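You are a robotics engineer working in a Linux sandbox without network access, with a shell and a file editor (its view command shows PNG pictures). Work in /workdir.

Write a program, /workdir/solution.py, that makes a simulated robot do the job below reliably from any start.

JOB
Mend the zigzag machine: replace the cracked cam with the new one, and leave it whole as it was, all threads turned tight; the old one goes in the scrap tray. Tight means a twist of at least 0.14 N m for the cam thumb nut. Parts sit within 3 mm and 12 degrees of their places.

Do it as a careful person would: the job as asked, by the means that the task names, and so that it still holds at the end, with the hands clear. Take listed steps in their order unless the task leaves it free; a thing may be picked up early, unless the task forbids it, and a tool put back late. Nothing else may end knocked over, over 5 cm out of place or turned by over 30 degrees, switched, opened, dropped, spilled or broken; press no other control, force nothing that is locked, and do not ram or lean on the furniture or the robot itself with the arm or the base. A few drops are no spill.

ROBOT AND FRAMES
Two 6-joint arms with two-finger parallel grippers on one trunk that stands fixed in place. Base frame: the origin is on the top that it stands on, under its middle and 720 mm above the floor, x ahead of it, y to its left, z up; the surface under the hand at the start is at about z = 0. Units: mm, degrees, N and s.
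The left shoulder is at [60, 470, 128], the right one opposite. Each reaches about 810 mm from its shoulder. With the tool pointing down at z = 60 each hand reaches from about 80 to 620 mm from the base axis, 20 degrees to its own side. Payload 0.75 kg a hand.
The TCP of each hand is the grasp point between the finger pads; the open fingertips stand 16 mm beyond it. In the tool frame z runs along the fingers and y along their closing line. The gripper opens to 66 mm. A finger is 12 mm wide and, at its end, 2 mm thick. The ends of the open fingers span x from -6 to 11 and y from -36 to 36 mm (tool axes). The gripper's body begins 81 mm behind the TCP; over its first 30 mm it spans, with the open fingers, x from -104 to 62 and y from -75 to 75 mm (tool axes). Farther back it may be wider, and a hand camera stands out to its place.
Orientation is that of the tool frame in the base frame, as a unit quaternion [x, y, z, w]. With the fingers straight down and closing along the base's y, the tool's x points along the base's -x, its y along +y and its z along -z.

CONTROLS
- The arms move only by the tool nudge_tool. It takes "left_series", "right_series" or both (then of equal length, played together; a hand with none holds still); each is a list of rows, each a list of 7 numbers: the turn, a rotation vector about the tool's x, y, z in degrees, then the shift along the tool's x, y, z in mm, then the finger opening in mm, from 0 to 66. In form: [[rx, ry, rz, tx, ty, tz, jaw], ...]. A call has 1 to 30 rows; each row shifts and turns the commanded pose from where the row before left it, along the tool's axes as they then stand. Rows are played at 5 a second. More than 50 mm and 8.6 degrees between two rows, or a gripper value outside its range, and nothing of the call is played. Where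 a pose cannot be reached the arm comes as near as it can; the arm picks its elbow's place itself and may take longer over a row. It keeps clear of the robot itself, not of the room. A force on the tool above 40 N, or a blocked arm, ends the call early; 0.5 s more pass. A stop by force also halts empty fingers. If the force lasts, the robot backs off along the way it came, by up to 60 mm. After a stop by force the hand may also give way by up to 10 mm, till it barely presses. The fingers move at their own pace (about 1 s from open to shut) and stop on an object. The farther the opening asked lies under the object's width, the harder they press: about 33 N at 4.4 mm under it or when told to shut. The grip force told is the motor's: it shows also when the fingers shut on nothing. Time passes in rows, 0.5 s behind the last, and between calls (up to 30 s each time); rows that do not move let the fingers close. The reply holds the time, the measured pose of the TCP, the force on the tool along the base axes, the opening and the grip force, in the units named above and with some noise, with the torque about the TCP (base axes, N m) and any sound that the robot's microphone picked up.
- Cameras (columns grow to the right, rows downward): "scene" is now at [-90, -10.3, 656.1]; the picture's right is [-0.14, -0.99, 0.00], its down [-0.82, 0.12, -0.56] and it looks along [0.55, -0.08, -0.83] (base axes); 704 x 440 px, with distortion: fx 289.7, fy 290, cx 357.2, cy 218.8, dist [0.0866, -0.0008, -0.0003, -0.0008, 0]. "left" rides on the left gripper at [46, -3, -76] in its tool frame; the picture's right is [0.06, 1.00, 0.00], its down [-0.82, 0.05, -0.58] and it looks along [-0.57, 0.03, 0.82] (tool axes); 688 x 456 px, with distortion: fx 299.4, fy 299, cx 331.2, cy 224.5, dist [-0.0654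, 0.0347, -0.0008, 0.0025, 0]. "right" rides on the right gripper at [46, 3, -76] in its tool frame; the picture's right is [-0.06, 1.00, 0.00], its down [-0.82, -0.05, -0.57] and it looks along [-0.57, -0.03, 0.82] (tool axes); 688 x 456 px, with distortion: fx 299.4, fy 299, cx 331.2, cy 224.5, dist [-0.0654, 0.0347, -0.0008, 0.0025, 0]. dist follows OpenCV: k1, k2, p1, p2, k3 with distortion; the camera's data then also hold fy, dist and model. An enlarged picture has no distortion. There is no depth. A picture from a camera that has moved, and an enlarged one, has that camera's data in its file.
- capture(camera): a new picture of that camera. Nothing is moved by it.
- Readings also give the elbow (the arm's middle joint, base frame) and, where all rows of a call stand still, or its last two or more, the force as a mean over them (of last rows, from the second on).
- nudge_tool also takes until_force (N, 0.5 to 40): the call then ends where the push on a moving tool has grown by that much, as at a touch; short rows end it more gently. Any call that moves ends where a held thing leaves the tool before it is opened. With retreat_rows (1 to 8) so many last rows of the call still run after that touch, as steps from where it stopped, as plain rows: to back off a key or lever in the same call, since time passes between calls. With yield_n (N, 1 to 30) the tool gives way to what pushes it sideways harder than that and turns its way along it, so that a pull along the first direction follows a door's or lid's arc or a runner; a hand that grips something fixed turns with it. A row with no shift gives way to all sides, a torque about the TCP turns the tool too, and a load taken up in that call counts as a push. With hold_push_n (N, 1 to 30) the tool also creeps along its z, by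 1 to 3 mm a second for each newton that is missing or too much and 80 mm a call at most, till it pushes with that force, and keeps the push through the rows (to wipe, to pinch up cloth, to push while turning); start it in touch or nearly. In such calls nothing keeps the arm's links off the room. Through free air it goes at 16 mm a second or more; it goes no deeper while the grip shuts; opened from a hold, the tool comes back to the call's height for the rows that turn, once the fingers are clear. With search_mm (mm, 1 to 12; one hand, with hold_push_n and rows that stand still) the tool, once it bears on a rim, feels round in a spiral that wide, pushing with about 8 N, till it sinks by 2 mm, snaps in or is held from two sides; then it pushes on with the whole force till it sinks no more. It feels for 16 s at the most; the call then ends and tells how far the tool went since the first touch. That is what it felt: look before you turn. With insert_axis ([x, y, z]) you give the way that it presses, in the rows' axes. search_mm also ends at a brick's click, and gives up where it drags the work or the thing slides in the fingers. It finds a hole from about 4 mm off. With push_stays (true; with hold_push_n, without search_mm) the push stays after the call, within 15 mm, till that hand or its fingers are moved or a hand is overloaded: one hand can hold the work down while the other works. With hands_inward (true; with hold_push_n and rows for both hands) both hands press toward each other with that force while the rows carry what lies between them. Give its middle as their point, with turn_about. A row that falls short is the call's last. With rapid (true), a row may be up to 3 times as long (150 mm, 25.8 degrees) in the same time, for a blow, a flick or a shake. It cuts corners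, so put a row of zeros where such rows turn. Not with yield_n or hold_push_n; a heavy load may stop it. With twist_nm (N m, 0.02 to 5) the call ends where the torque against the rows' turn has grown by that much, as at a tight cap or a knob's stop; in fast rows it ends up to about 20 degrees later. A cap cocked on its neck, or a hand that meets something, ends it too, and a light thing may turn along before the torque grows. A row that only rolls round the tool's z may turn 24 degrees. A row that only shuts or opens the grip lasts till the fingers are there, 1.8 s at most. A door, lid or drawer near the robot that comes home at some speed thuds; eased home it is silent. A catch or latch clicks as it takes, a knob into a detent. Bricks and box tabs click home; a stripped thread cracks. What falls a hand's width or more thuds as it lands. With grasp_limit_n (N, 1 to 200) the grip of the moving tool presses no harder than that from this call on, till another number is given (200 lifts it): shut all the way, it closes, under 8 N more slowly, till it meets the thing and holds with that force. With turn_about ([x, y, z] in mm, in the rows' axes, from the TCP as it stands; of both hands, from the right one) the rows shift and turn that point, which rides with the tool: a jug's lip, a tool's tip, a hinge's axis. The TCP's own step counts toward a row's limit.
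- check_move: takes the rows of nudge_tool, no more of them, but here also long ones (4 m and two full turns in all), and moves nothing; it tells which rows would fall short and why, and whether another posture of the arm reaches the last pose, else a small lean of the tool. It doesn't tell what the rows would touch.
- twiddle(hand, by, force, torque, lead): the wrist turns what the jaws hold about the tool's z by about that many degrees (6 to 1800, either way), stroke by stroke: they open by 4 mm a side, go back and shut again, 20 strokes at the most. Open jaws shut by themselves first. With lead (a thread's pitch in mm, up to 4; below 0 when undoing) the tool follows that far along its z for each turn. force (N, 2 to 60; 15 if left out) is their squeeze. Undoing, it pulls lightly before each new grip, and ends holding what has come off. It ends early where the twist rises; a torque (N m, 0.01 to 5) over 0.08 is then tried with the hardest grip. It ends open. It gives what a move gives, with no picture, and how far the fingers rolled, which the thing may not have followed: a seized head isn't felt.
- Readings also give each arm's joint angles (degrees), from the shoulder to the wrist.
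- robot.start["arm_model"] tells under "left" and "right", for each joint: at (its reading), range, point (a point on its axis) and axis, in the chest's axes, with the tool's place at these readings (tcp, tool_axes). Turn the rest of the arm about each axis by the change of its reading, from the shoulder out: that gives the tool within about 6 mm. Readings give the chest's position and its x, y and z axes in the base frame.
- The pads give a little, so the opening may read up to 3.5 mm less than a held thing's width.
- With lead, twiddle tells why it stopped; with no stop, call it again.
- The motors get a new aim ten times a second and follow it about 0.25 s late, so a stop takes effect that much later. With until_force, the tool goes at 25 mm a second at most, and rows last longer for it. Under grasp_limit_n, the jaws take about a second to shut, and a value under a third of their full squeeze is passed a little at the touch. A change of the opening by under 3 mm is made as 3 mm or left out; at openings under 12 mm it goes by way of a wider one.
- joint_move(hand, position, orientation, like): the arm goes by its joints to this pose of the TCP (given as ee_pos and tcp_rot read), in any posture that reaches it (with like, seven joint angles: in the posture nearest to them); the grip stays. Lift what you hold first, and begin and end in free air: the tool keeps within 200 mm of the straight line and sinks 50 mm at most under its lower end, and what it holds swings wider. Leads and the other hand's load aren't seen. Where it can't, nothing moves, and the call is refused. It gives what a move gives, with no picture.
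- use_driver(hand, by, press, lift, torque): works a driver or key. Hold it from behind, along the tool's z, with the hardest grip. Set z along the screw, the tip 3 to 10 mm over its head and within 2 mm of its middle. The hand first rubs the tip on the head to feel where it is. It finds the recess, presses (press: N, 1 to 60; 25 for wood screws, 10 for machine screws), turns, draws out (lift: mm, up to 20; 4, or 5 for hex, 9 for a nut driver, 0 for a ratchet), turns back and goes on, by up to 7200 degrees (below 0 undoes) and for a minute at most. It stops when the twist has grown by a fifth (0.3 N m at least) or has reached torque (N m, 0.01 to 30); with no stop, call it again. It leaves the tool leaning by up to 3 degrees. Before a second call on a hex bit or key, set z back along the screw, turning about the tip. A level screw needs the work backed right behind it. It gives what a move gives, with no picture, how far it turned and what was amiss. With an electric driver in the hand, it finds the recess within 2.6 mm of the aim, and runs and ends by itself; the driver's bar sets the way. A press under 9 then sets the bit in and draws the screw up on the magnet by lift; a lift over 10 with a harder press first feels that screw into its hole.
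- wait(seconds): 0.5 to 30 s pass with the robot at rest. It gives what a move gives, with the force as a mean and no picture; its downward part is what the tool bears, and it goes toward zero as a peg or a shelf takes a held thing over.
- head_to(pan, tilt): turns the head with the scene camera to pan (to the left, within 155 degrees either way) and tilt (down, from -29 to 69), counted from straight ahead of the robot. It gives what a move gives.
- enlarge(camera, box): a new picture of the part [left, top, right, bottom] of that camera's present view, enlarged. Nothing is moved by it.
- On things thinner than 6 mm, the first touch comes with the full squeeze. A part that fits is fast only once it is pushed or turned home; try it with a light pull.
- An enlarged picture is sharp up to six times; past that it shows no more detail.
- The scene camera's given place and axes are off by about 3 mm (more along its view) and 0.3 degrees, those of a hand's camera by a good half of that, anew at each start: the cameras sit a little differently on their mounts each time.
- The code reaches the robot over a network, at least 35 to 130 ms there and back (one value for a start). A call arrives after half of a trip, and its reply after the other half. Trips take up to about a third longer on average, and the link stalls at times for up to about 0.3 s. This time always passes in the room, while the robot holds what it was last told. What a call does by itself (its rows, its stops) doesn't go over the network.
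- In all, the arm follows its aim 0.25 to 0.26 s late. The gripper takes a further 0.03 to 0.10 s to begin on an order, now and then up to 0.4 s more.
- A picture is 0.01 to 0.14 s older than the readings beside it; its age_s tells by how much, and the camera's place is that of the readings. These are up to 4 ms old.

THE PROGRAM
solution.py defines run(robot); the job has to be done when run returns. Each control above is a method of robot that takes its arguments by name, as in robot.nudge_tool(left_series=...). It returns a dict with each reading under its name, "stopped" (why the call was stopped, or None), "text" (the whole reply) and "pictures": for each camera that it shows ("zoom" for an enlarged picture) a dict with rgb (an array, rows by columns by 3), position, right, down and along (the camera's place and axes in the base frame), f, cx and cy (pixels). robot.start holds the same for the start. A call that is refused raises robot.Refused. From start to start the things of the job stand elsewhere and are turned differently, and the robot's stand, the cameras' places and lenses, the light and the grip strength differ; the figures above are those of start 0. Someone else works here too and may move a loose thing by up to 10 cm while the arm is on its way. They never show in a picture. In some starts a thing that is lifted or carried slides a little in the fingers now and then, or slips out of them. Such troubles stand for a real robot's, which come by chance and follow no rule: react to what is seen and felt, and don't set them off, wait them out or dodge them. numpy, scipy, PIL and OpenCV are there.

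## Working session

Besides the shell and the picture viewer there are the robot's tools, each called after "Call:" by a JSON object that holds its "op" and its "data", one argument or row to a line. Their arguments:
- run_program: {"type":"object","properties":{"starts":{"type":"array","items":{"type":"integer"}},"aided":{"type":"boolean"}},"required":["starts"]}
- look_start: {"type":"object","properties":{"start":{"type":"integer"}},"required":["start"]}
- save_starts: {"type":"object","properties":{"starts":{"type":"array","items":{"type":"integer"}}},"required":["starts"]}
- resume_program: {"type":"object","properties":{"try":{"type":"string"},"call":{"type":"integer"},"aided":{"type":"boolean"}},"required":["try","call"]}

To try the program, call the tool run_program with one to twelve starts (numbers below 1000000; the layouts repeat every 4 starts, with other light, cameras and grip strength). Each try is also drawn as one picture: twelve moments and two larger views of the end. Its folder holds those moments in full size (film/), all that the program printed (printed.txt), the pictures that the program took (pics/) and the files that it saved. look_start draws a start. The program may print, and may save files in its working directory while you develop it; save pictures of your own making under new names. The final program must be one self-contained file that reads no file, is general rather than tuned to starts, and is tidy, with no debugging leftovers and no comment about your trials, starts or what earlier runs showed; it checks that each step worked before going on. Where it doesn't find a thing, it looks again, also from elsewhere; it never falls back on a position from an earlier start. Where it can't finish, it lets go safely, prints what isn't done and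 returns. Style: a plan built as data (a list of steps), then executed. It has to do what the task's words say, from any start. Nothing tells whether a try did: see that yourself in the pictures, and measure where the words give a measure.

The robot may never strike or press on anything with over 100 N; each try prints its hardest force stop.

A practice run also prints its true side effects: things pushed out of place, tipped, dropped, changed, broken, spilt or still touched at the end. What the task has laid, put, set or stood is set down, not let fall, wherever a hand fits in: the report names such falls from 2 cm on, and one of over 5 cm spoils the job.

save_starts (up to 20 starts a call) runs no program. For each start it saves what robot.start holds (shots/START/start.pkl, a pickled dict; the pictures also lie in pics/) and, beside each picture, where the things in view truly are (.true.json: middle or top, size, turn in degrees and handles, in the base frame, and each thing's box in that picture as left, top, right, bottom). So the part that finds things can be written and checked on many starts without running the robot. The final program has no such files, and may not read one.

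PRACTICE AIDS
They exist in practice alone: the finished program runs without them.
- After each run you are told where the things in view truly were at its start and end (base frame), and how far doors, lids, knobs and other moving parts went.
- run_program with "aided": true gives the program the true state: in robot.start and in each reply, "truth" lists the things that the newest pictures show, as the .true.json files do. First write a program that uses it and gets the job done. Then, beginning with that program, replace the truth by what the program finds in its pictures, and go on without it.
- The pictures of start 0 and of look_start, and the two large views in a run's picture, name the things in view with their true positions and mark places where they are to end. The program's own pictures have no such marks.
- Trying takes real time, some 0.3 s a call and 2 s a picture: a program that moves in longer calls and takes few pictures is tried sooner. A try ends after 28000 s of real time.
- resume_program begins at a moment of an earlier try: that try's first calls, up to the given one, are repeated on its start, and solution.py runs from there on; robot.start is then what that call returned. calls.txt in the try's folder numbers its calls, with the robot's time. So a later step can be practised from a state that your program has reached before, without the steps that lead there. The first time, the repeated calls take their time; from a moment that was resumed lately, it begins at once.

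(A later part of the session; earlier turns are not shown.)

```bash
cd /workdir && ls && wc -l src/*.py dev/*.py && cat src/a_head.py src/b_shapes.py src/c_models.py
```

```text
__pycache__
an1.py
an2.py
an3.py
an4.py
ba.py
ba0.pkl
ba2.py
cb.py
db.py
dev
fb.py
log.txt
mk.sh
mont.py
pics
runs
shots
solution.py
src
start0
tl.py
vt.py
   79 src/a_head.py
   74 src/b_shapes.py
   54 src/c_models.py
  167 src/d_vision.py
   71 src/e_belief.py
  261 src/f_arm.py
  105 src/g_bench.py
   51 dev/base0.py
   55 dev/hooks.py
   28 dev/kin.py
   28 dev/t1.py
   40 dev/t2.py
   41 dev/t3.py
   25 dev/t4.py
   81 dev/t5.py
   24 dev/t6.py
 1184 total
"""Mend the zigzag machine: swap the cracked cam for the new one and close the machine again.

Lengths are in mm and angles in degrees. A pose is a 4 x 4 matrix; a thing's origin is the middle of
its foot, with z up. The arms' readings are some degrees off, so every picture of a known shape is
also used to calibrate the camera and the arm that took it.
"""
import cv2
import numpy as np
from scipy import ndimage
from scipy.spatial.transform import Rotation


# ---------------------------------------------------------------------------- poses

def pose(place=(0, 0, 0), axes=None):
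    T = np.eye(4)
    T[:3, 3] = place
    if axes is not None:
        T[:3, :3] = axes
    return T


def from_vector(x):
    """The pose with shift x[:3] and rotation vector x[3:]."""
    return pose(x[:3], cv2.Rodrigues(np.radians(np.array(x[3:], float)))[0])


def to_vector(T):
    return np.r_[T[:3, 3], Rotation.from_matrix(T[:3, :3]).as_rotvec(degrees=True)]


def inverse(T):
    return pose(-T[:3, :3].T @ T[:3, 3], T[:3, :3].T)


def transform(T, points):
    return np.asarray(points, float) @ T[:3, :3].T + T[:3, 3]


def upright(x, y, z=0.0, yaw=0.0):
    return from_vector([x, y, z, 0, 0, yaw])


def between(A, B, share):
    """The pose that lies this share of the straight way from A to B."""
    return A @ from_vector(share * to_vector(inverse(A) @ B))


def gap(A, B):
    """How far apart two poses are, in mm and in degrees."""
    return np.linalg.norm(to_vector(inverse(A) @ B).reshape(2, 3), axis=1)


def shifted(T, x=0.0, y=0.0, z=0.0):
    """T moved along the base's axes."""
    return pose((x, y, z)) @ T


def yaw_of(T):
    return np.degrees(np.arctan2(T[1, 0] - T[0, 1], T[0, 0] + T[1, 1]))


def tilt_of(T):
    return np.degrees(np.arccos(np.clip(T[2, 2], -1, 1)))


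def wrapped(angle):
    return (angle + 180) % 360 - 180


def unit(v):
    return v / np.linalg.norm(v, axis=-1, keepdims=True)


def derivative(function, x, step=0.01):
    """How the pose function(x) shifts and turns, in its own axes, with each element of x."""
    back = inverse(function(x))
    return np.array([to_vector(back @ function(x + step * e)) for e in np.eye(len(x))]).T / step


# ---------------------------------------------------------------------------- shapes

# Weights of red, green and blue that are larger just inside an edge than just outside it.
BRIGHT, DARK = (.33, .34, .33), (-.33, -.34, -.33)
NOT_BLUE, CREAM = (1.5, -.9, -.6), (1, 0, -.6)
RED, YELLOW, BLUE = (1, -.6, -.4), (.7, .2, -1), (-.7, -.7, .8)


def box(x0, x1, y0, y1):
    return np.array([[x0, y0], [x1, y0], [x1, y1], [x0, y1]], float)


def ring(radius, swell=0.0, lobes=0, phase=0.0, corners=36):
    angle = np.linspace(0, 2 * np.pi, corners, endpoint=False)
    reach = radius + swell * np.cos(lobes * (angle - np.radians(phase)))
    return reach[:, None] * np.c_[np.cos(angle), np.sin(angle)]


def pointer(base, tip, half_width):
    corners = np.array([[base, -half_width], [tip, 0], [base, half_width]], float)
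    return corners if tip > base else corners[::-1]


def solid(outline, z0, z1):
    return np.vstack([np.c_[outline, np.full(len(outline), float(z))] for z in (z0, z1)])


class Edges:
    """Sample points round an upright prism whose outline runs anticlockwise.

    counts: points for each side. depth: how far inside and outside an edge its colours hold.
    show: "outline" (against the background), "top" (the whole top edge), "near" (the top edge of
    the sides that face the camera) or "far" (that of the others).
    """

    def __init__(self, outline, z0, z1, cue, depth, counts=(1,), show="outline", rounding=0.0, margin=0.0, weight=1.0):
        points, along = [], []
        for i, (a, b) in enumerate(zip(outline, np.roll(outline, -1, 0))):
            n, way = counts[i % len(counts)], unit(b - a)
            a, b = a + margin * way, b - margin * way
            points += [a + (b - a) * (k + .5) / n for k in range(n)]
            along += [way] * n
        self.points, self.along = np.c_[points, np.zeros(len(points))], np.c_[along, np.zeros(len(points))]
        self.out = np.cross(self.along, [0, 0, 1])
        self.z0, self.z1, self.cue, self.depth = z0, z1, cue, depth
        self.show, self.rounding, self.weight = show, rounding, weight

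    def seen_from(self, eye):
        """The points as they show from there, and which of them show."""
        facing = ((eye - self.points) * self.out).sum(1) > 0
        core = self.points - self.rounding * self.out + [0, 0, self.z1 - self.rounding]
        across = unit(np.cross(self.along, eye - core))
        across *= np.sign((across * self.out).sum(1))[:, None]
        points = core + self.rounding * across
        if self.show == "outline":
            points[facing] = self.points[facing] + [0, 0, self.z0]
        return points, {"near": facing, "far": ~facing}.get(self.show, np.ones(len(points), bool))


class Lines:
    """Sample points on straight edges, each given as (start, end, outward direction)."""

    def __init__(self, lines, cue, depth, count):
        share = (np.arange(count)[:, None] + .5) / count
        lines = np.array(lines, float)
        self.points = np.vstack([a + (b - a) * share for a, b, _ in lines])
        self.along = np.repeat(unit(lines[:, 1] - lines[:, 0]), count, 0)
        self.out = np.repeat(lines[:, 2], count, 0)
        self.cue, self.depth, self.weight = cue, depth, 1.0

    def seen_from(self, eye):
        return self.points, np.ones(len(self.points), bool)


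# ---------------------------------------------------------------------------- the things of the job

# The machine's origin lies on the table under the cam spindle; its x points away from its knobs.
DECK_TOP, CAM_FOOT, SPINDLE_TOP, STUD_TOP = 197.0, 201.0, 232.0, 243.0
COVER_SEAT = upright(0, 52.5, 190)
CAM_HEIGHT, NUT_HEIGHT, TRAY_FLOOR = 16.0, 12.0, 4.0
MACHINE_BOXES = [((-65, -125, 0), (50, 200, 213)), ((-85, -125, 0), (85, 225, 45))]
SHAFT_BLOCKS = solid(box(8, 32, 62, 182), DECK_TOP, 213)

DECK = [Edges(box(-40.4, 40.4, -85.4, 190.6), 190, DECK_TOP, NOT_BLUE, 8, (14, 44), rounding=1.5, margin=3, weight=.6),
        Edges(box(-17.8, -12.6, 40.6, 154.7), DECK_TOP, 201, YELLOW, 2, (3, 16), rounding=.8, margin=.7),
        Edges(pointer(-36.2, -26.1, 4.9), DECK_TOP, DECK_TOP, RED, 2, (5,), margin=1.5)]
COVER = [Edges(box(-45, 45, -142, 142), 0, 62.8, CREAM, 12, (8, 36), rounding=12.4, margin=16),
         Edges(box(-6.4, 6.4, -39.1, 39.1), 77.6, 80, DARK, 4, (3, 10), rounding=1, margin=2.5, weight=.5)]
NUT = [Edges(ring(10.8, corners=24), 0, NUT_HEIGHT, NOT_BLUE, 3),
       Edges(ring(3.4, corners=16), NUT_HEIGHT, NUT_HEIGHT, DARK, 1.2)]
TRAY = [Edges(box(-50, 50, -60, 60), 0, 25, RED, 8, (8, 10), rounding=1, margin=12)]


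def cam_shape(outline, cue, mark_cue):
    """A cam's mark and the flat of its bore lie toward -x."""
    bore = np.maximum(ring(5.3, corners=16), [-3.6, -9])
    return [Edges(outline, 0, 8, cue, 3),
            Edges(bore, CAM_HEIGHT, CAM_HEIGHT, DARK, 1.5, weight=.7),
            Edges(pointer(-5.5, -11.3, 3), CAM_HEIGHT, CAM_HEIGHT, mark_cue, 1, (3,), margin=1)]


NEW_CAM = cam_shape(ring(21.5, 1.5, 9, 25), BRIGHT, RED)
OLD_CAM = cam_shape(ring(21.5, 1.5, 9, 25), YELLOW, RED)
SCALLOP_CAM = cam_shape(ring(21.2, 1.3, 4), BLUE, BRIGHT)
CAM_BODY = [solid(ring(23, corners=18), 0, 8), solid(ring(12.8, corners=12), 8, CAM_HEIGHT)]


# The gripper, in the tool's axes.
TIP, PAD_MIDDLE = 16.9, 3.2
HAND_POINTS = np.array([(x, side * y, z) for side in (-1, 1) for x, y, z in (
    (20, 75, -81), (-20, 75, -81), (0, 60, -45), (62, 25, -81), (62, 25, -130), (-60, 35, -81), (-104, 25, -81),
    (-140, 25, -100), (-140, 25, -150), (35, 35, -200), (-35, 35, -200))], float)


def finger_edges(opening):
    lines = []
    for side in (-1, 1):
        y = side * opening / 2
        lines += [((-.5, y, 16.95), (7, y, 16.85), (0, 0, 1)), ((-2.23, y, 13), (-8.64, y, -25), (-1, 0, 0)),
                  ((8.65, y + 5.5 * side, 13), (14.38, y + 23 * side, -20), (1, 0, 0))]
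    return [Lines(lines, DARK, 3, 12)]


def finger_bodies(opening):
    corners = np.array([(-2, 0, 17), (8, 0, 17), (8.5, 3.5, 17), (16, 30, -30), (25, 70, -35), (-14, 0, -60), (-14, 70, -60)])
    return [(corners + [0, opening / 2, 0]) * [1, side, 1] for side in (-1, 1)]
```

```bash
cd /workdir && cat src/d_vision.py src/e_belief.py
```

```text
# ---------------------------------------------------------------------------- fitting shapes to pictures

class View:
    """An undistorted picture; points are given in the camera's axes."""

    def __init__(self, picture):
        self.rgb = picture["rgb"].astype(np.float32)
        self.soft = cv2.GaussianBlur(self.rgb, (0, 0), 1.5)
        self.f, self.centre = picture["f"], np.array([picture["cx"], picture["cy"]])
        self.given = camera_pose(picture)
        self.hidden = np.zeros(self.rgb.shape[:2], np.uint8)

    def pixels(self, points):
        return self.f * points[..., :2] / np.maximum(points[..., 2:], 1) + self.centre

    def ray(self, pixel):
        return np.r_[(pixel - self.centre) / self.f, 1]

    def hide(self, points, border=2.0):
        """Marks the convex hull of these points as hidden."""
        ahead = points[:, 2] > 30
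        if ahead.any():
            a, b = points[ahead, None], points[None, ~ahead]
            cuts = a + (b - a) * (a[..., 2:] - 30) / (a[..., 2:] - b[..., 2:])
            pixels = self.pixels(np.vstack([points[ahead], cuts.reshape(-1, 3)]))
            hull = cv2.convexHull(pixels.astype(np.int32))
            cv2.fillConvexPoly(self.hidden, hull, 1)
            cv2.polylines(self.hidden, [hull], True, 1, int(2 * border) + 1)

    def shows(self, pixels):
        height, width = self.hidden.shape
        u, v = np.moveaxis(np.round(pixels).astype(int), -1, 0)
        inside = (u > 3) & (u < width - 4) & (v > 3) & (v < height - 4)
        return inside & (self.hidden[np.clip(v, 0, height - 1), np.clip(u, 0, width - 1)] == 0)


def camera_pose(picture):
    axes = np.array([picture[k] for k in ("right", "down", "along")], float).T
    return pose(picture["position"], Rotation.from_matrix(axes).as_matrix())


def colours(image, pixels):
    pixels = pixels.astype(np.float32)
    return cv2.remap(image, pixels[..., 0], pixels[..., 1], cv2.INTER_LINEAR, borderMode=cv2.BORDER_REPLICATE)


class Samples:
    """The edge points of a shape that face a camera, given the shape's pose in the camera's axes."""

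    def __init__(self, shape, T):
        eye, rows = inverse(T)[:3, 3], []
        for number, edges in enumerate(shape):
            points, shown = edges.seen_from(eye)
            same = np.tile([*edges.cue, edges.depth, edges.weight, number], (len(points), 1))
            rows.append(np.c_[points, edges.along, edges.out, same, np.arange(len(points))][shown])
        table = np.vstack(rows)
        self.points, self.along, self.out, self.cue = (table[:, k:k + 3] for k in (0, 3, 6, 9))
        self.depth, self.weight = table[:, 12], table[:, 13]
        self.group, self.number = table[:, 14].astype(int), table[:, 15].astype(int)


def contrast_score(view, samples, poses, spread):
    """For each pose, how well the colours on the two sides of the edges agree with the shape."""
    step = spread * samples.depth[:, None] * samples.out
    sides = [view.pixels(np.einsum("kij,nj->kni", poses[:, :3, :3], samples.points + sign * step) + poses[:, None, :3, 3])
             for sign in (-1, 1)]
    inner, outer = (colours(view.soft, side) for side in sides)
    contrast = ((inner - outer) * samples.cue).sum(-1) / (15 + (inner + outer).mean(-1) / 2)
    return (np.clip(contrast / .3, -.5, 1) * view.shows(sides[0]) * view.shows(sides[1])) @ samples.weight


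def rough_pose(view, shape, T, covariance, random, count=1500):
    """Cross-entropy search round T; gives the best step in the shape's own axes."""
    samples, weights = Samples(shape, T), np.linalg.inv(covariance)
    mean, scatter = np.zeros(6), 1.5 * covariance
    for spread in (1, 1, 1, .7, .7, .5, .4):
        steps = mean + random.standard_normal((count, 6)) @ np.linalg.cholesky(scatter).T
        poses = np.tile(np.eye(4), (count, 1, 1))
        poses[:, :3, :3], poses[:, :3, 3] = Rotation.from_rotvec(steps[:, 3:], degrees=True).as_matrix(), steps[:, :3]
        score = contrast_score(view, samples, T @ poses, spread) - .3 * ((steps @ weights) * steps).sum(1)
        best = steps[np.argsort(-score)[:40]]
        mean, scatter = best[:15].mean(0), 1.3 * np.cov(best.T) + .1 * scatter
    return mean


def nearest_edges(view, samples, T, reach):
    """Searches across each edge point: which show, which were found, and the offsets and normals."""
    at = view.pixels(transform(T, samples.points))
    along = unit(view.pixels(transform(T, samples.points + .1 * samples.along)) - at + 1e-9)
    normal = along[:, ::-1] * [1, -1]
    outward = view.pixels(transform(T, samples.points + .1 * samples.out)) - at
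    normal *= np.where((outward * normal).sum(1) < 0, -1, 1)[:, None]
    offsets = np.arange(-reach - 3, reach + 3.1, .5)
    line = at[:, None] + normal[:, None] * offsets[:, None]
    profile = np.mean([colours(view.rgb, line + k * along[:, None]) for k in (-1, 0, 1)], 0)
    slope = -2 * ndimage.gaussian_filter1d((profile * samples.cue[:, None]).sum(-1), 1.8, axis=1, order=1)
    peak = (slope >= np.roll(slope, 1, 1)) & (slope > np.roll(slope, -1, 1)) & (abs(offsets) <= reach)
    merit = peak * slope * np.exp(-.5 * (offsets / (.8 * reach)) ** 2)
    row, k = np.arange(len(at)), np.clip(merit.argmax(1), 1, len(offsets) - 2)
    a, b, c = slope[row, k - 1], slope[row, k], slope[row, k + 1]
    offset = offsets[k] + np.clip(.25 * (a - c) / np.minimum(a - 2 * b + c, -1e-6), -.5, .5)
    shown = view.shows(at + 2 * normal) & view.shows(at - 2 * normal) & (transform(T, samples.points)[:, 2] > 20)
    return shown, shown & peak[row, k] & (b > .8 + .015 * profile.mean((1, 2))), offset, normal


class Fit:
    """A shape's pose in the camera's axes, refined from a guess with a given covariance.

    step leads from the guess to the pose; information is what the picture alone tells of it;
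    support is the share of the edge points in sight that lie on an edge.
    """

    def __init__(self, view, shape, guess, covariance, step):
        weights = np.linalg.inv(covariance)
        for reach in (9, 6, 4, 3, 3, 2.5):
            T = guess @ from_vector(step)
            samples = Samples(shape, T)
            shown, found, offset, normal = nearest_edges(view, samples, T, reach)
            X = transform(T, samples.points)
            pull = (view.f / X[:, 2:] * np.c_[normal, -(normal * X[:, :2]).sum(1) / X[:, 2]]) @ T[:3, :3]
            J = np.c_[pull, np.radians(np.cross(samples.points, pull))]
            change = np.zeros(6)
            for _ in range(6):
                trust = found * samples.weight / (1 + ((offset - J @ change) / (reach / 3)) ** 2) ** 2
                self.information = J.T @ (J * trust[:, None])
                change = np.linalg.solve(self.information + weights, J.T @ (trust * offset) - weights @ step)
            step = to_vector(from_vector(step) @ from_vector(change))
        close = found & (abs(offset - J @ change) < 1.5)
        self.step, self.pose = step, guess @ from_vector(step)
        self.count = close.sum()
        self.support = (close @ samples.weight) / max(shown @ samples.weight, 1)
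        self.shares = [close[samples.group == k].sum() / max(shown[samples.group == k].sum(), 1) for k in range(len(shape))]
        self.merit = close @ samples.weight - .5 * step @ weights @ step
        self.good = self.support > .55 and self.count >= 14 and step @ weights @ step < 40


def fit_shape(view, shape, guess, covariance):
    """The best fit from the guess itself and, where that is loose or fits badly, from searches round it."""
    random = np.random.default_rng(0)
    fits = [Fit(view, shape, guess, covariance, np.zeros(6))]
    loose = view.f * np.sqrt(np.trace(covariance[:3, :3])) / np.linalg.norm(guess[:3, 3]) > 6
    for attempt in range(3):
        if max(fit.support for fit in fits) < .75 or (loose and attempt == 0):
            fits.append(Fit(view, shape, guess, covariance, rough_pose(view, shape, guess, covariance, random)))
    return max(fits, key=lambda fit: fit.merit)


def best_places(view, shape, camera, places, apart, count):
    """Of these upright poses (x, y, z, yaw), the few separate ones at which the shape suits the picture best."""
    poses = np.tile(np.eye(4), (len(places), 1, 1))
    poses[:, :3, 3], poses[:, :3, :3] = places[:, :3], Rotation.from_euler("z", places[:, 3:], degrees=True).as_matrix()
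    poses, scores = inverse(camera) @ poses, np.zeros(len(places))
    patch = np.unique(places // (150, 150, 1, 20), axis=0, return_inverse=True)[1].ravel()
    for members in (np.flatnonzero(patch == k) for k in range(patch.max() + 1)):
        samples = Samples(shape, poses[members[len(members) // 2]])
        scores[members] = contrast_score(view, samples, poses[members], 1) / samples.weight.sum()
    best = []
    while len(best) < count and scores.max() > .15:
        best.append(places[scores.argmax()])
        scores[np.linalg.norm(places[:, :2] - best[-1][:2], axis=1) < apart] = 0
    return best


def grid(*axes):
    return np.stack(np.meshgrid(*axes, indexing="ij"), -1).reshape(-1, len(axes)).astype(float)


# ---------------------------------------------------------------------------- what the robot believes

class Belief:
    """One Kalman filter over named blocks of corrections: to the cameras, the arms and the things."""

    def __init__(self):
        self.span, self.x, self.P = {}, np.zeros(0), np.zeros((0, 0))

    def __getitem__(self, name):
        return self.x[self.span[name]]

    def forget(self, name, sigma, keep=0.0):
        """Lets a block fall back to zero with this spread, wholly or in part."""
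        if name not in self.span:
            self.span[name] = slice(len(self.x), len(self.x) + len(sigma))
            self.x, self.P = np.pad(self.x, (0, len(sigma))), np.pad(self.P, (0, len(sigma)))
        block = self.span[name]
        self.x[block] *= keep
        self.P[block] *= keep
        self.P[:, block] *= keep
        self.loosen(name, np.sqrt(1 - keep ** 2) * np.array(sigma))

    def loosen(self, name, sigma):
        self.P[self.span[name], self.span[name]] += np.diag(np.square(sigma))

    def spread(self, measure):
        """The derivative of the pose measure() by the corrections, and that pose's covariance."""
        now = self.x

        def trial(x):
            self.x = x
            return measure()

        J = derivative(trial, now)
        self.x = now
        return J, J @ self.P @ J.T + .1 ** 2 * np.eye(6)

    def learn(self, measure, fit):
        """Takes in a fit that began at measure() with the covariance of spread(measure)."""
        before = self.x
        for _ in range(3):
            J, S = self.spread(measure)
            miss = to_vector(inverse(measure()) @ fit.pose) + J @ (self.x - before)
            self.x = before + self.P @ J.T @ np.linalg.solve(S, miss)
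        gain = fit.information @ np.linalg.inv(np.eye(6) + S @ fit.information)
        self.P = self.P - self.P @ J.T @ gain @ J @ self.P
        self.P = (self.P + self.P.T) / 2


class Thing:
    """A thing that stands on the table (no carrier), sits on another thing or is held by an arm."""

    def __init__(self, belief, name, shape, body):
        self.belief, self.name, self.shape, self.body = belief, name, shape, body
        self.carrier, self.anchor = None, None
        self.height = max(part[:, 2].max() for part in body)

    def put(self, carrier, anchor, sigma):
        self.carrier, self.anchor = carrier, anchor
        self.belief.forget(self.name, sigma)

    def local(self):
        return self.anchor @ from_vector(self.belief[self.name])

    def pose(self):
        return self.carrier.pose() @ self.local() if self.carrier else self.local()

    def top(self):
        return transform(self.pose(), [0, 0, self.height])
```

```bash
cd /workdir && cat src/f_arm.py
```

```text
# ---------------------------------------------------------------------------- the robot

class Trouble(Exception):
    """A step did not go as it should."""


class Link:
    """Calls the robot and keeps its newest readings."""

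    def __init__(self, robot):
        self.robot, self.readings = robot, dict(robot.start)

    def call(self, control, **arguments):
        try:
            reply = getattr(self.robot, control)(**arguments)
        except self.robot.Refused as refusal:
            raise Trouble(f"{control} was refused: {refusal}") from refusal
        self.readings.update(reply)
        return reply


class Chain:
    """An arm's kinematics, over the six joints that turn."""

    def __init__(self, model, chest):
        self.turning = np.linalg.norm(model["axis"], axis=1) > .5
        self.at, self.limits, points, axes = (np.array(model[k], float)[self.turning] for k in ("at", "range", "point", "axis"))
        self.points, self.axes = transform(chest, points), unit(axes) @ chest[:3, :3].T
        self.tool = chest @ pose(model["tcp"], Rotation.from_matrix(np.transpose(model["tool_axes"])).as_matrix())

    def links(self, joints):
        """How each link has moved from the model's posture."""
        moves = [np.eye(4)]
        for point, axis, angle in zip(self.points, self.axes, np.radians(joints - self.at)):
            turn = cv2.Rodrigues(axis * angle)[0]
            moves.append(moves[-1] @ pose(point - turn @ point, turn))
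        return np.array(moves[1:])

    def pose(self, joints):
        return self.links(joints)[-1] @ self.tool

    def pivots(self, links):
        return np.einsum("kij,kj->ki", links[:, :3, :3], self.points) + links[:, :3, 3]

    def solve(self, T, joints):
        """The joint angles for the pose T, or as near as it gets, in the posture of the given ones."""
        for _ in range(30):
            links = self.links(joints)
            now, axes = links[-1] @ self.tool, np.einsum("kij,kj->ki", links[:, :3, :3], self.axes)
            J = np.c_[np.radians(np.cross(axes, now[:3, 3] - self.pivots(links))), 4 * axes].T
            miss = np.r_[T[:3, 3] - now[:3, 3], 4 * to_vector(T @ inverse(now))[3:]]
            change = np.linalg.solve(J.T @ J + 1e-3 * np.eye(6), J.T @ miss)
            joints = np.clip(joints + change * min(1, 20 / (abs(change).max() + 1e-9)), *self.limits.T)
            if abs(change).max() < 1e-3:
                break
        return joints


class Camera:
    def __init__(self, link, name):
        self.link, self.name = link, name
        start = link.robot.start["pictures"][name]
        self.lens, self.size = View(start), np.array(start["rgb"].shape[1::-1])

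    def picture(self, points=None, most=5.0):
        """An undistorted view of everything, or enlarged round the given points of the room."""
        middle, zoom = self.size / 2, 1.0
        if points is not None:
            pixels = np.clip(self.lens.pixels(transform(inverse(self.pose()), points)), 0, self.size)
            low, high = pixels.min(0), pixels.max(0)
            middle, zoom = (low + high) / 2, np.clip((self.size / (high - low + 16)).min(), 1, most)
        half = self.size / zoom / 2
        middle = np.clip(middle, half, self.size - half)
        box = np.round(np.r_[middle - half, middle + half]).astype(int).tolist()
        view = View(self.link.call("enlarge", camera=self.name, box=box)["pictures"]["zoom"])
        self.taken_from(view.given)
        return view


class HeadCamera(Camera):
    def __init__(self, link, belief):
        super().__init__(link, "scene")
        self.belief, self.given = belief, self.lens.given
        belief.forget("scene", (2.5, 2.5, 4, .3, .3, .3))

    def taken_from(self, given):
        self.given = given

    def pose(self):
        return self.given @ from_vector(self.belief["scene"])

    def turn_to(self, point):
        x, y, z = point - self.given[:3, 3]
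        self.link.call("head_to", pan=np.degrees(np.arctan2(y, x)), tilt=min(68.0, np.degrees(np.arctan2(-z, np.hypot(x, y)))))
        return self.picture()


class HandCamera(Camera):
    def __init__(self, link, belief, arm):
        super().__init__(link, arm.side)
        self.belief, self.arm = belief, arm
        self.mount = inverse(arm.reading()) @ self.lens.given
        belief.forget(arm.side + " camera", (1.2, 1.2, 2, .2, .2, .2))

    def taken_from(self, given):
        self.arm.note(given @ inverse(self.mount))

    def pose(self):
        return self.arm.pose() @ self.mount @ from_vector(self.belief[self.name + " camera"])


class Arm:
    """One arm. Its poses are the tool's believed true ones; the readings' errors are taken out here."""

    SLACK = np.array([.22, .55, .45, .15, .2, .25])  # how far friction holds each joint behind its aim
    DRIFT = np.array([.3, .4, .4, .4, .4, .3])       # the part of a reading's error that changes with posture

    def __init__(self, link, belief, side):
        self.link, self.belief, self.side = link, belief, side
        readings = link.readings
        chest = pose(readings["chest position"], Rotation.from_matrix(np.transpose(readings["chest axes"])).as_matrix())
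        self.chain = Chain(readings["arm_model"][side], chest)
        self.shoulder = self.chain.points[1]
        self.joints = self.chain.solve(self.reading(), self.chain.at)
        self.home = self.chain.pose(self.joints)
        self.command, self.droop = None, np.array([0, -1., -.5, 0, 0, 0])
        self.jaw = min(66.0, self.opening())
        belief.forget(side + " offsets", (1.5, 1.2, 1.5, 3.5, 2.5, 2.5))
        belief.forget(side + " drift", self.DRIFT)
        belief.forget(side + " stand", (1.5, 1.5, 1.5))
        self.camera = HandCamera(link, belief, self)

    def reading(self):
        readings = self.link.readings
        return pose(readings[self.side + "_ee_pos"], Rotation.from_quat(readings[self.side + "_tcp_rot"]).as_matrix())

    def opening(self):
        return self.link.readings[self.side + "_opening"]

    def note(self, reading):
        joints = self.chain.solve(reading, self.joints)
        self.belief.forget(self.side + " drift", self.DRIFT, np.exp(-np.linalg.norm(joints - self.joints) / 200))
        self.joints = joints

    def errors(self):
        return self.belief[self.side + " offsets"] + self.belief[self.side + " drift"]

    def pose(self):
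        return shifted(self.chain.pose(self.joints + self.errors()), *self.belief[self.side + " stand"])

    def joints_for(self, T, near):
        """The joint readings with which the tool truly is at T."""
        return self.chain.solve(shifted(T, *-self.belief[self.side + " stand"]), near + self.errors()) - self.errors()

    def bearing(self, point):
        return np.degrees(np.arctan2(*(point - self.shoulder)[1::-1]))

    def posture(self, T):
        """The joint readings for T, or None where T is out of easy reach."""
        joints = self.joints_for(T, np.array([self.bearing(T[:3, 3]) * self.chain.axes[0, 2], 0, 90, 0, 90, 0]))
        reached = shifted(self.chain.pose(joints + self.errors()), *self.belief[self.side + " stand"])
        margins = np.minimum(joints - self.chain.limits[:, 0], self.chain.limits[:, 1] - joints)
        return joints if gap(reached, T).max() < .2 and (margins > (5, 5, 18, 5, 5, 35)).all() else None

    def do(self, control, **arguments):
        """A call after which the commanded pose is no longer known."""
        reply = self.link.call(control, **arguments)
        self.command = None
        self.note(self.reading())
        return reply

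    def find_command(self):
        """In free air, sets the commanded pose to a known one that leaves the tool where it is."""
        aim = self.chain.pose(self.joints + self.droop)
        self.do("joint_move", hand=self.side, position=aim[:3, 3].tolist(), like=self.link.readings[self.side + "_joint angles"],
                orientation=Rotation.from_matrix(aim[:3, :3]).as_quat().tolist())
        self.command = aim

    def nudge(self, rows, **limits):
        """Plays rows of a turn and a shift; tells why they were stopped, if they were."""
        command = self.command
        series = [[*map(float, row), self.jaw] for row in rows]
        stopped = self.do("nudge_tool", **{self.side + "_series": series}, **limits)["stopped"]
        if command is not None and not stopped and "hold_push_n" not in limits:
            for row in series:
                command = command @ from_vector(row[3:6] + row[:3])
            self.command = command
        return stopped

    def play(self, aims):
        """Commands these joint angles one after the other."""
        if self.command is None:
            self.command = self.chain.pose(self.joints + self.droop)
        command, rows = self.command, []
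        for aim in map(self.chain.pose, aims):
            count = int(max(gap(command, aim) / (48, 8.4))) + 1
            for goal in [between(command, aim, (k + 1) / count) for k in range(count)]:
                rows.append(np.roll(to_vector(inverse(command) @ goal), 3))
                command = goal
        for first in range(0, len(rows), 30):
            stopped = self.nudge(rows[first:first + 30])
            if stopped:
                raise Trouble(f"the {self.side} arm was stopped: {stopped}")

    def aim(self, goal, start):
        """The command that brings the joints from start to goal against gravity and friction."""
        return goal + self.droop + .9 * self.SLACK * np.clip((goal - start) / .1, -1, 1)

    def glide(self, *path, step=25.0):
        """Moves along straight lines through these poses."""
        start, joints, aims = self.pose(), self.joints, []
        for end in path:
            count = int(max(gap(start, end) / (step, 6))) + 1
            for k in range(count):
                goal = self.joints_for(between(start, end, (k + 1) / count), joints)
                aims.append(self.aim(goal, joints))
                joints = goal
            start = end
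        self.play(aims + aims[-1:] * 2)

    def trim(self, T, learning=.2):
        """A small correction toward T, made mostly by the wrist, whose joints stick least."""
        miss = self.joints_for(T, self.joints) - self.joints
        J = derivative(lambda joints: self.chain.pose(joints) @ TIPS, self.joints) / np.c_[[.2, .2, .6, .3, .3, .3]]
        goal = self.joints + np.linalg.solve(J.T @ J + np.diag([100, 150, 40, 1, 1, 1]), J.T @ J @ miss)
        self.play([self.aim(goal, self.joints)] * 3)
        self.droop = np.clip(self.droop + learning * (goal - self.joints), -2.5, 2.5)

    def miss(self, T):
        """How far the fingertips are from where T has them: sideways, in height, and in degrees."""
        x, y, z = (self.pose() @ TIPS - T @ TIPS)[:3, 3]
        return np.array([np.hypot(x, y), abs(z), gap(self.pose(), T)[1]])

    def settle(self, T, within=(1.0, 1.5, 1.2), tries=8):
        """In free air, corrects till the tool is this near to T."""
        for _ in range(tries):
            if (self.miss(T) < within).all():
                return True
            self.trim(T)
        return (self.miss(T) < within).all()

    def roll(self, angle, rise=0.0, pace=22.0, **limits):
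        """Rolls the wrist alone by this angle about the tool's z; tells why it stopped short, if it did."""
        count = int(abs(angle) / pace) + 1
        return self.nudge([[0, 0, angle / count, 0, 0, -rise / count]] * count + [[0] * 6], **limits)

    def set_jaw(self, opening):
        self.jaw = opening
        self.nudge([[0] * 6] * 2)
        return self.opening()


DOWN = from_vector([0, 0, 0, 0, 180, 0])
TIPS = pose((0, 0, TIP))


def pointing_down(azimuth, lean=0.0):
    """The tool's axes with its camera looking toward the azimuth and its fingers leaning that way."""
    return from_vector([0, 0, 0, 0, 0, azimuth]) @ from_vector([0, 0, 0, 0, -lean, 0]) @ DOWN
```

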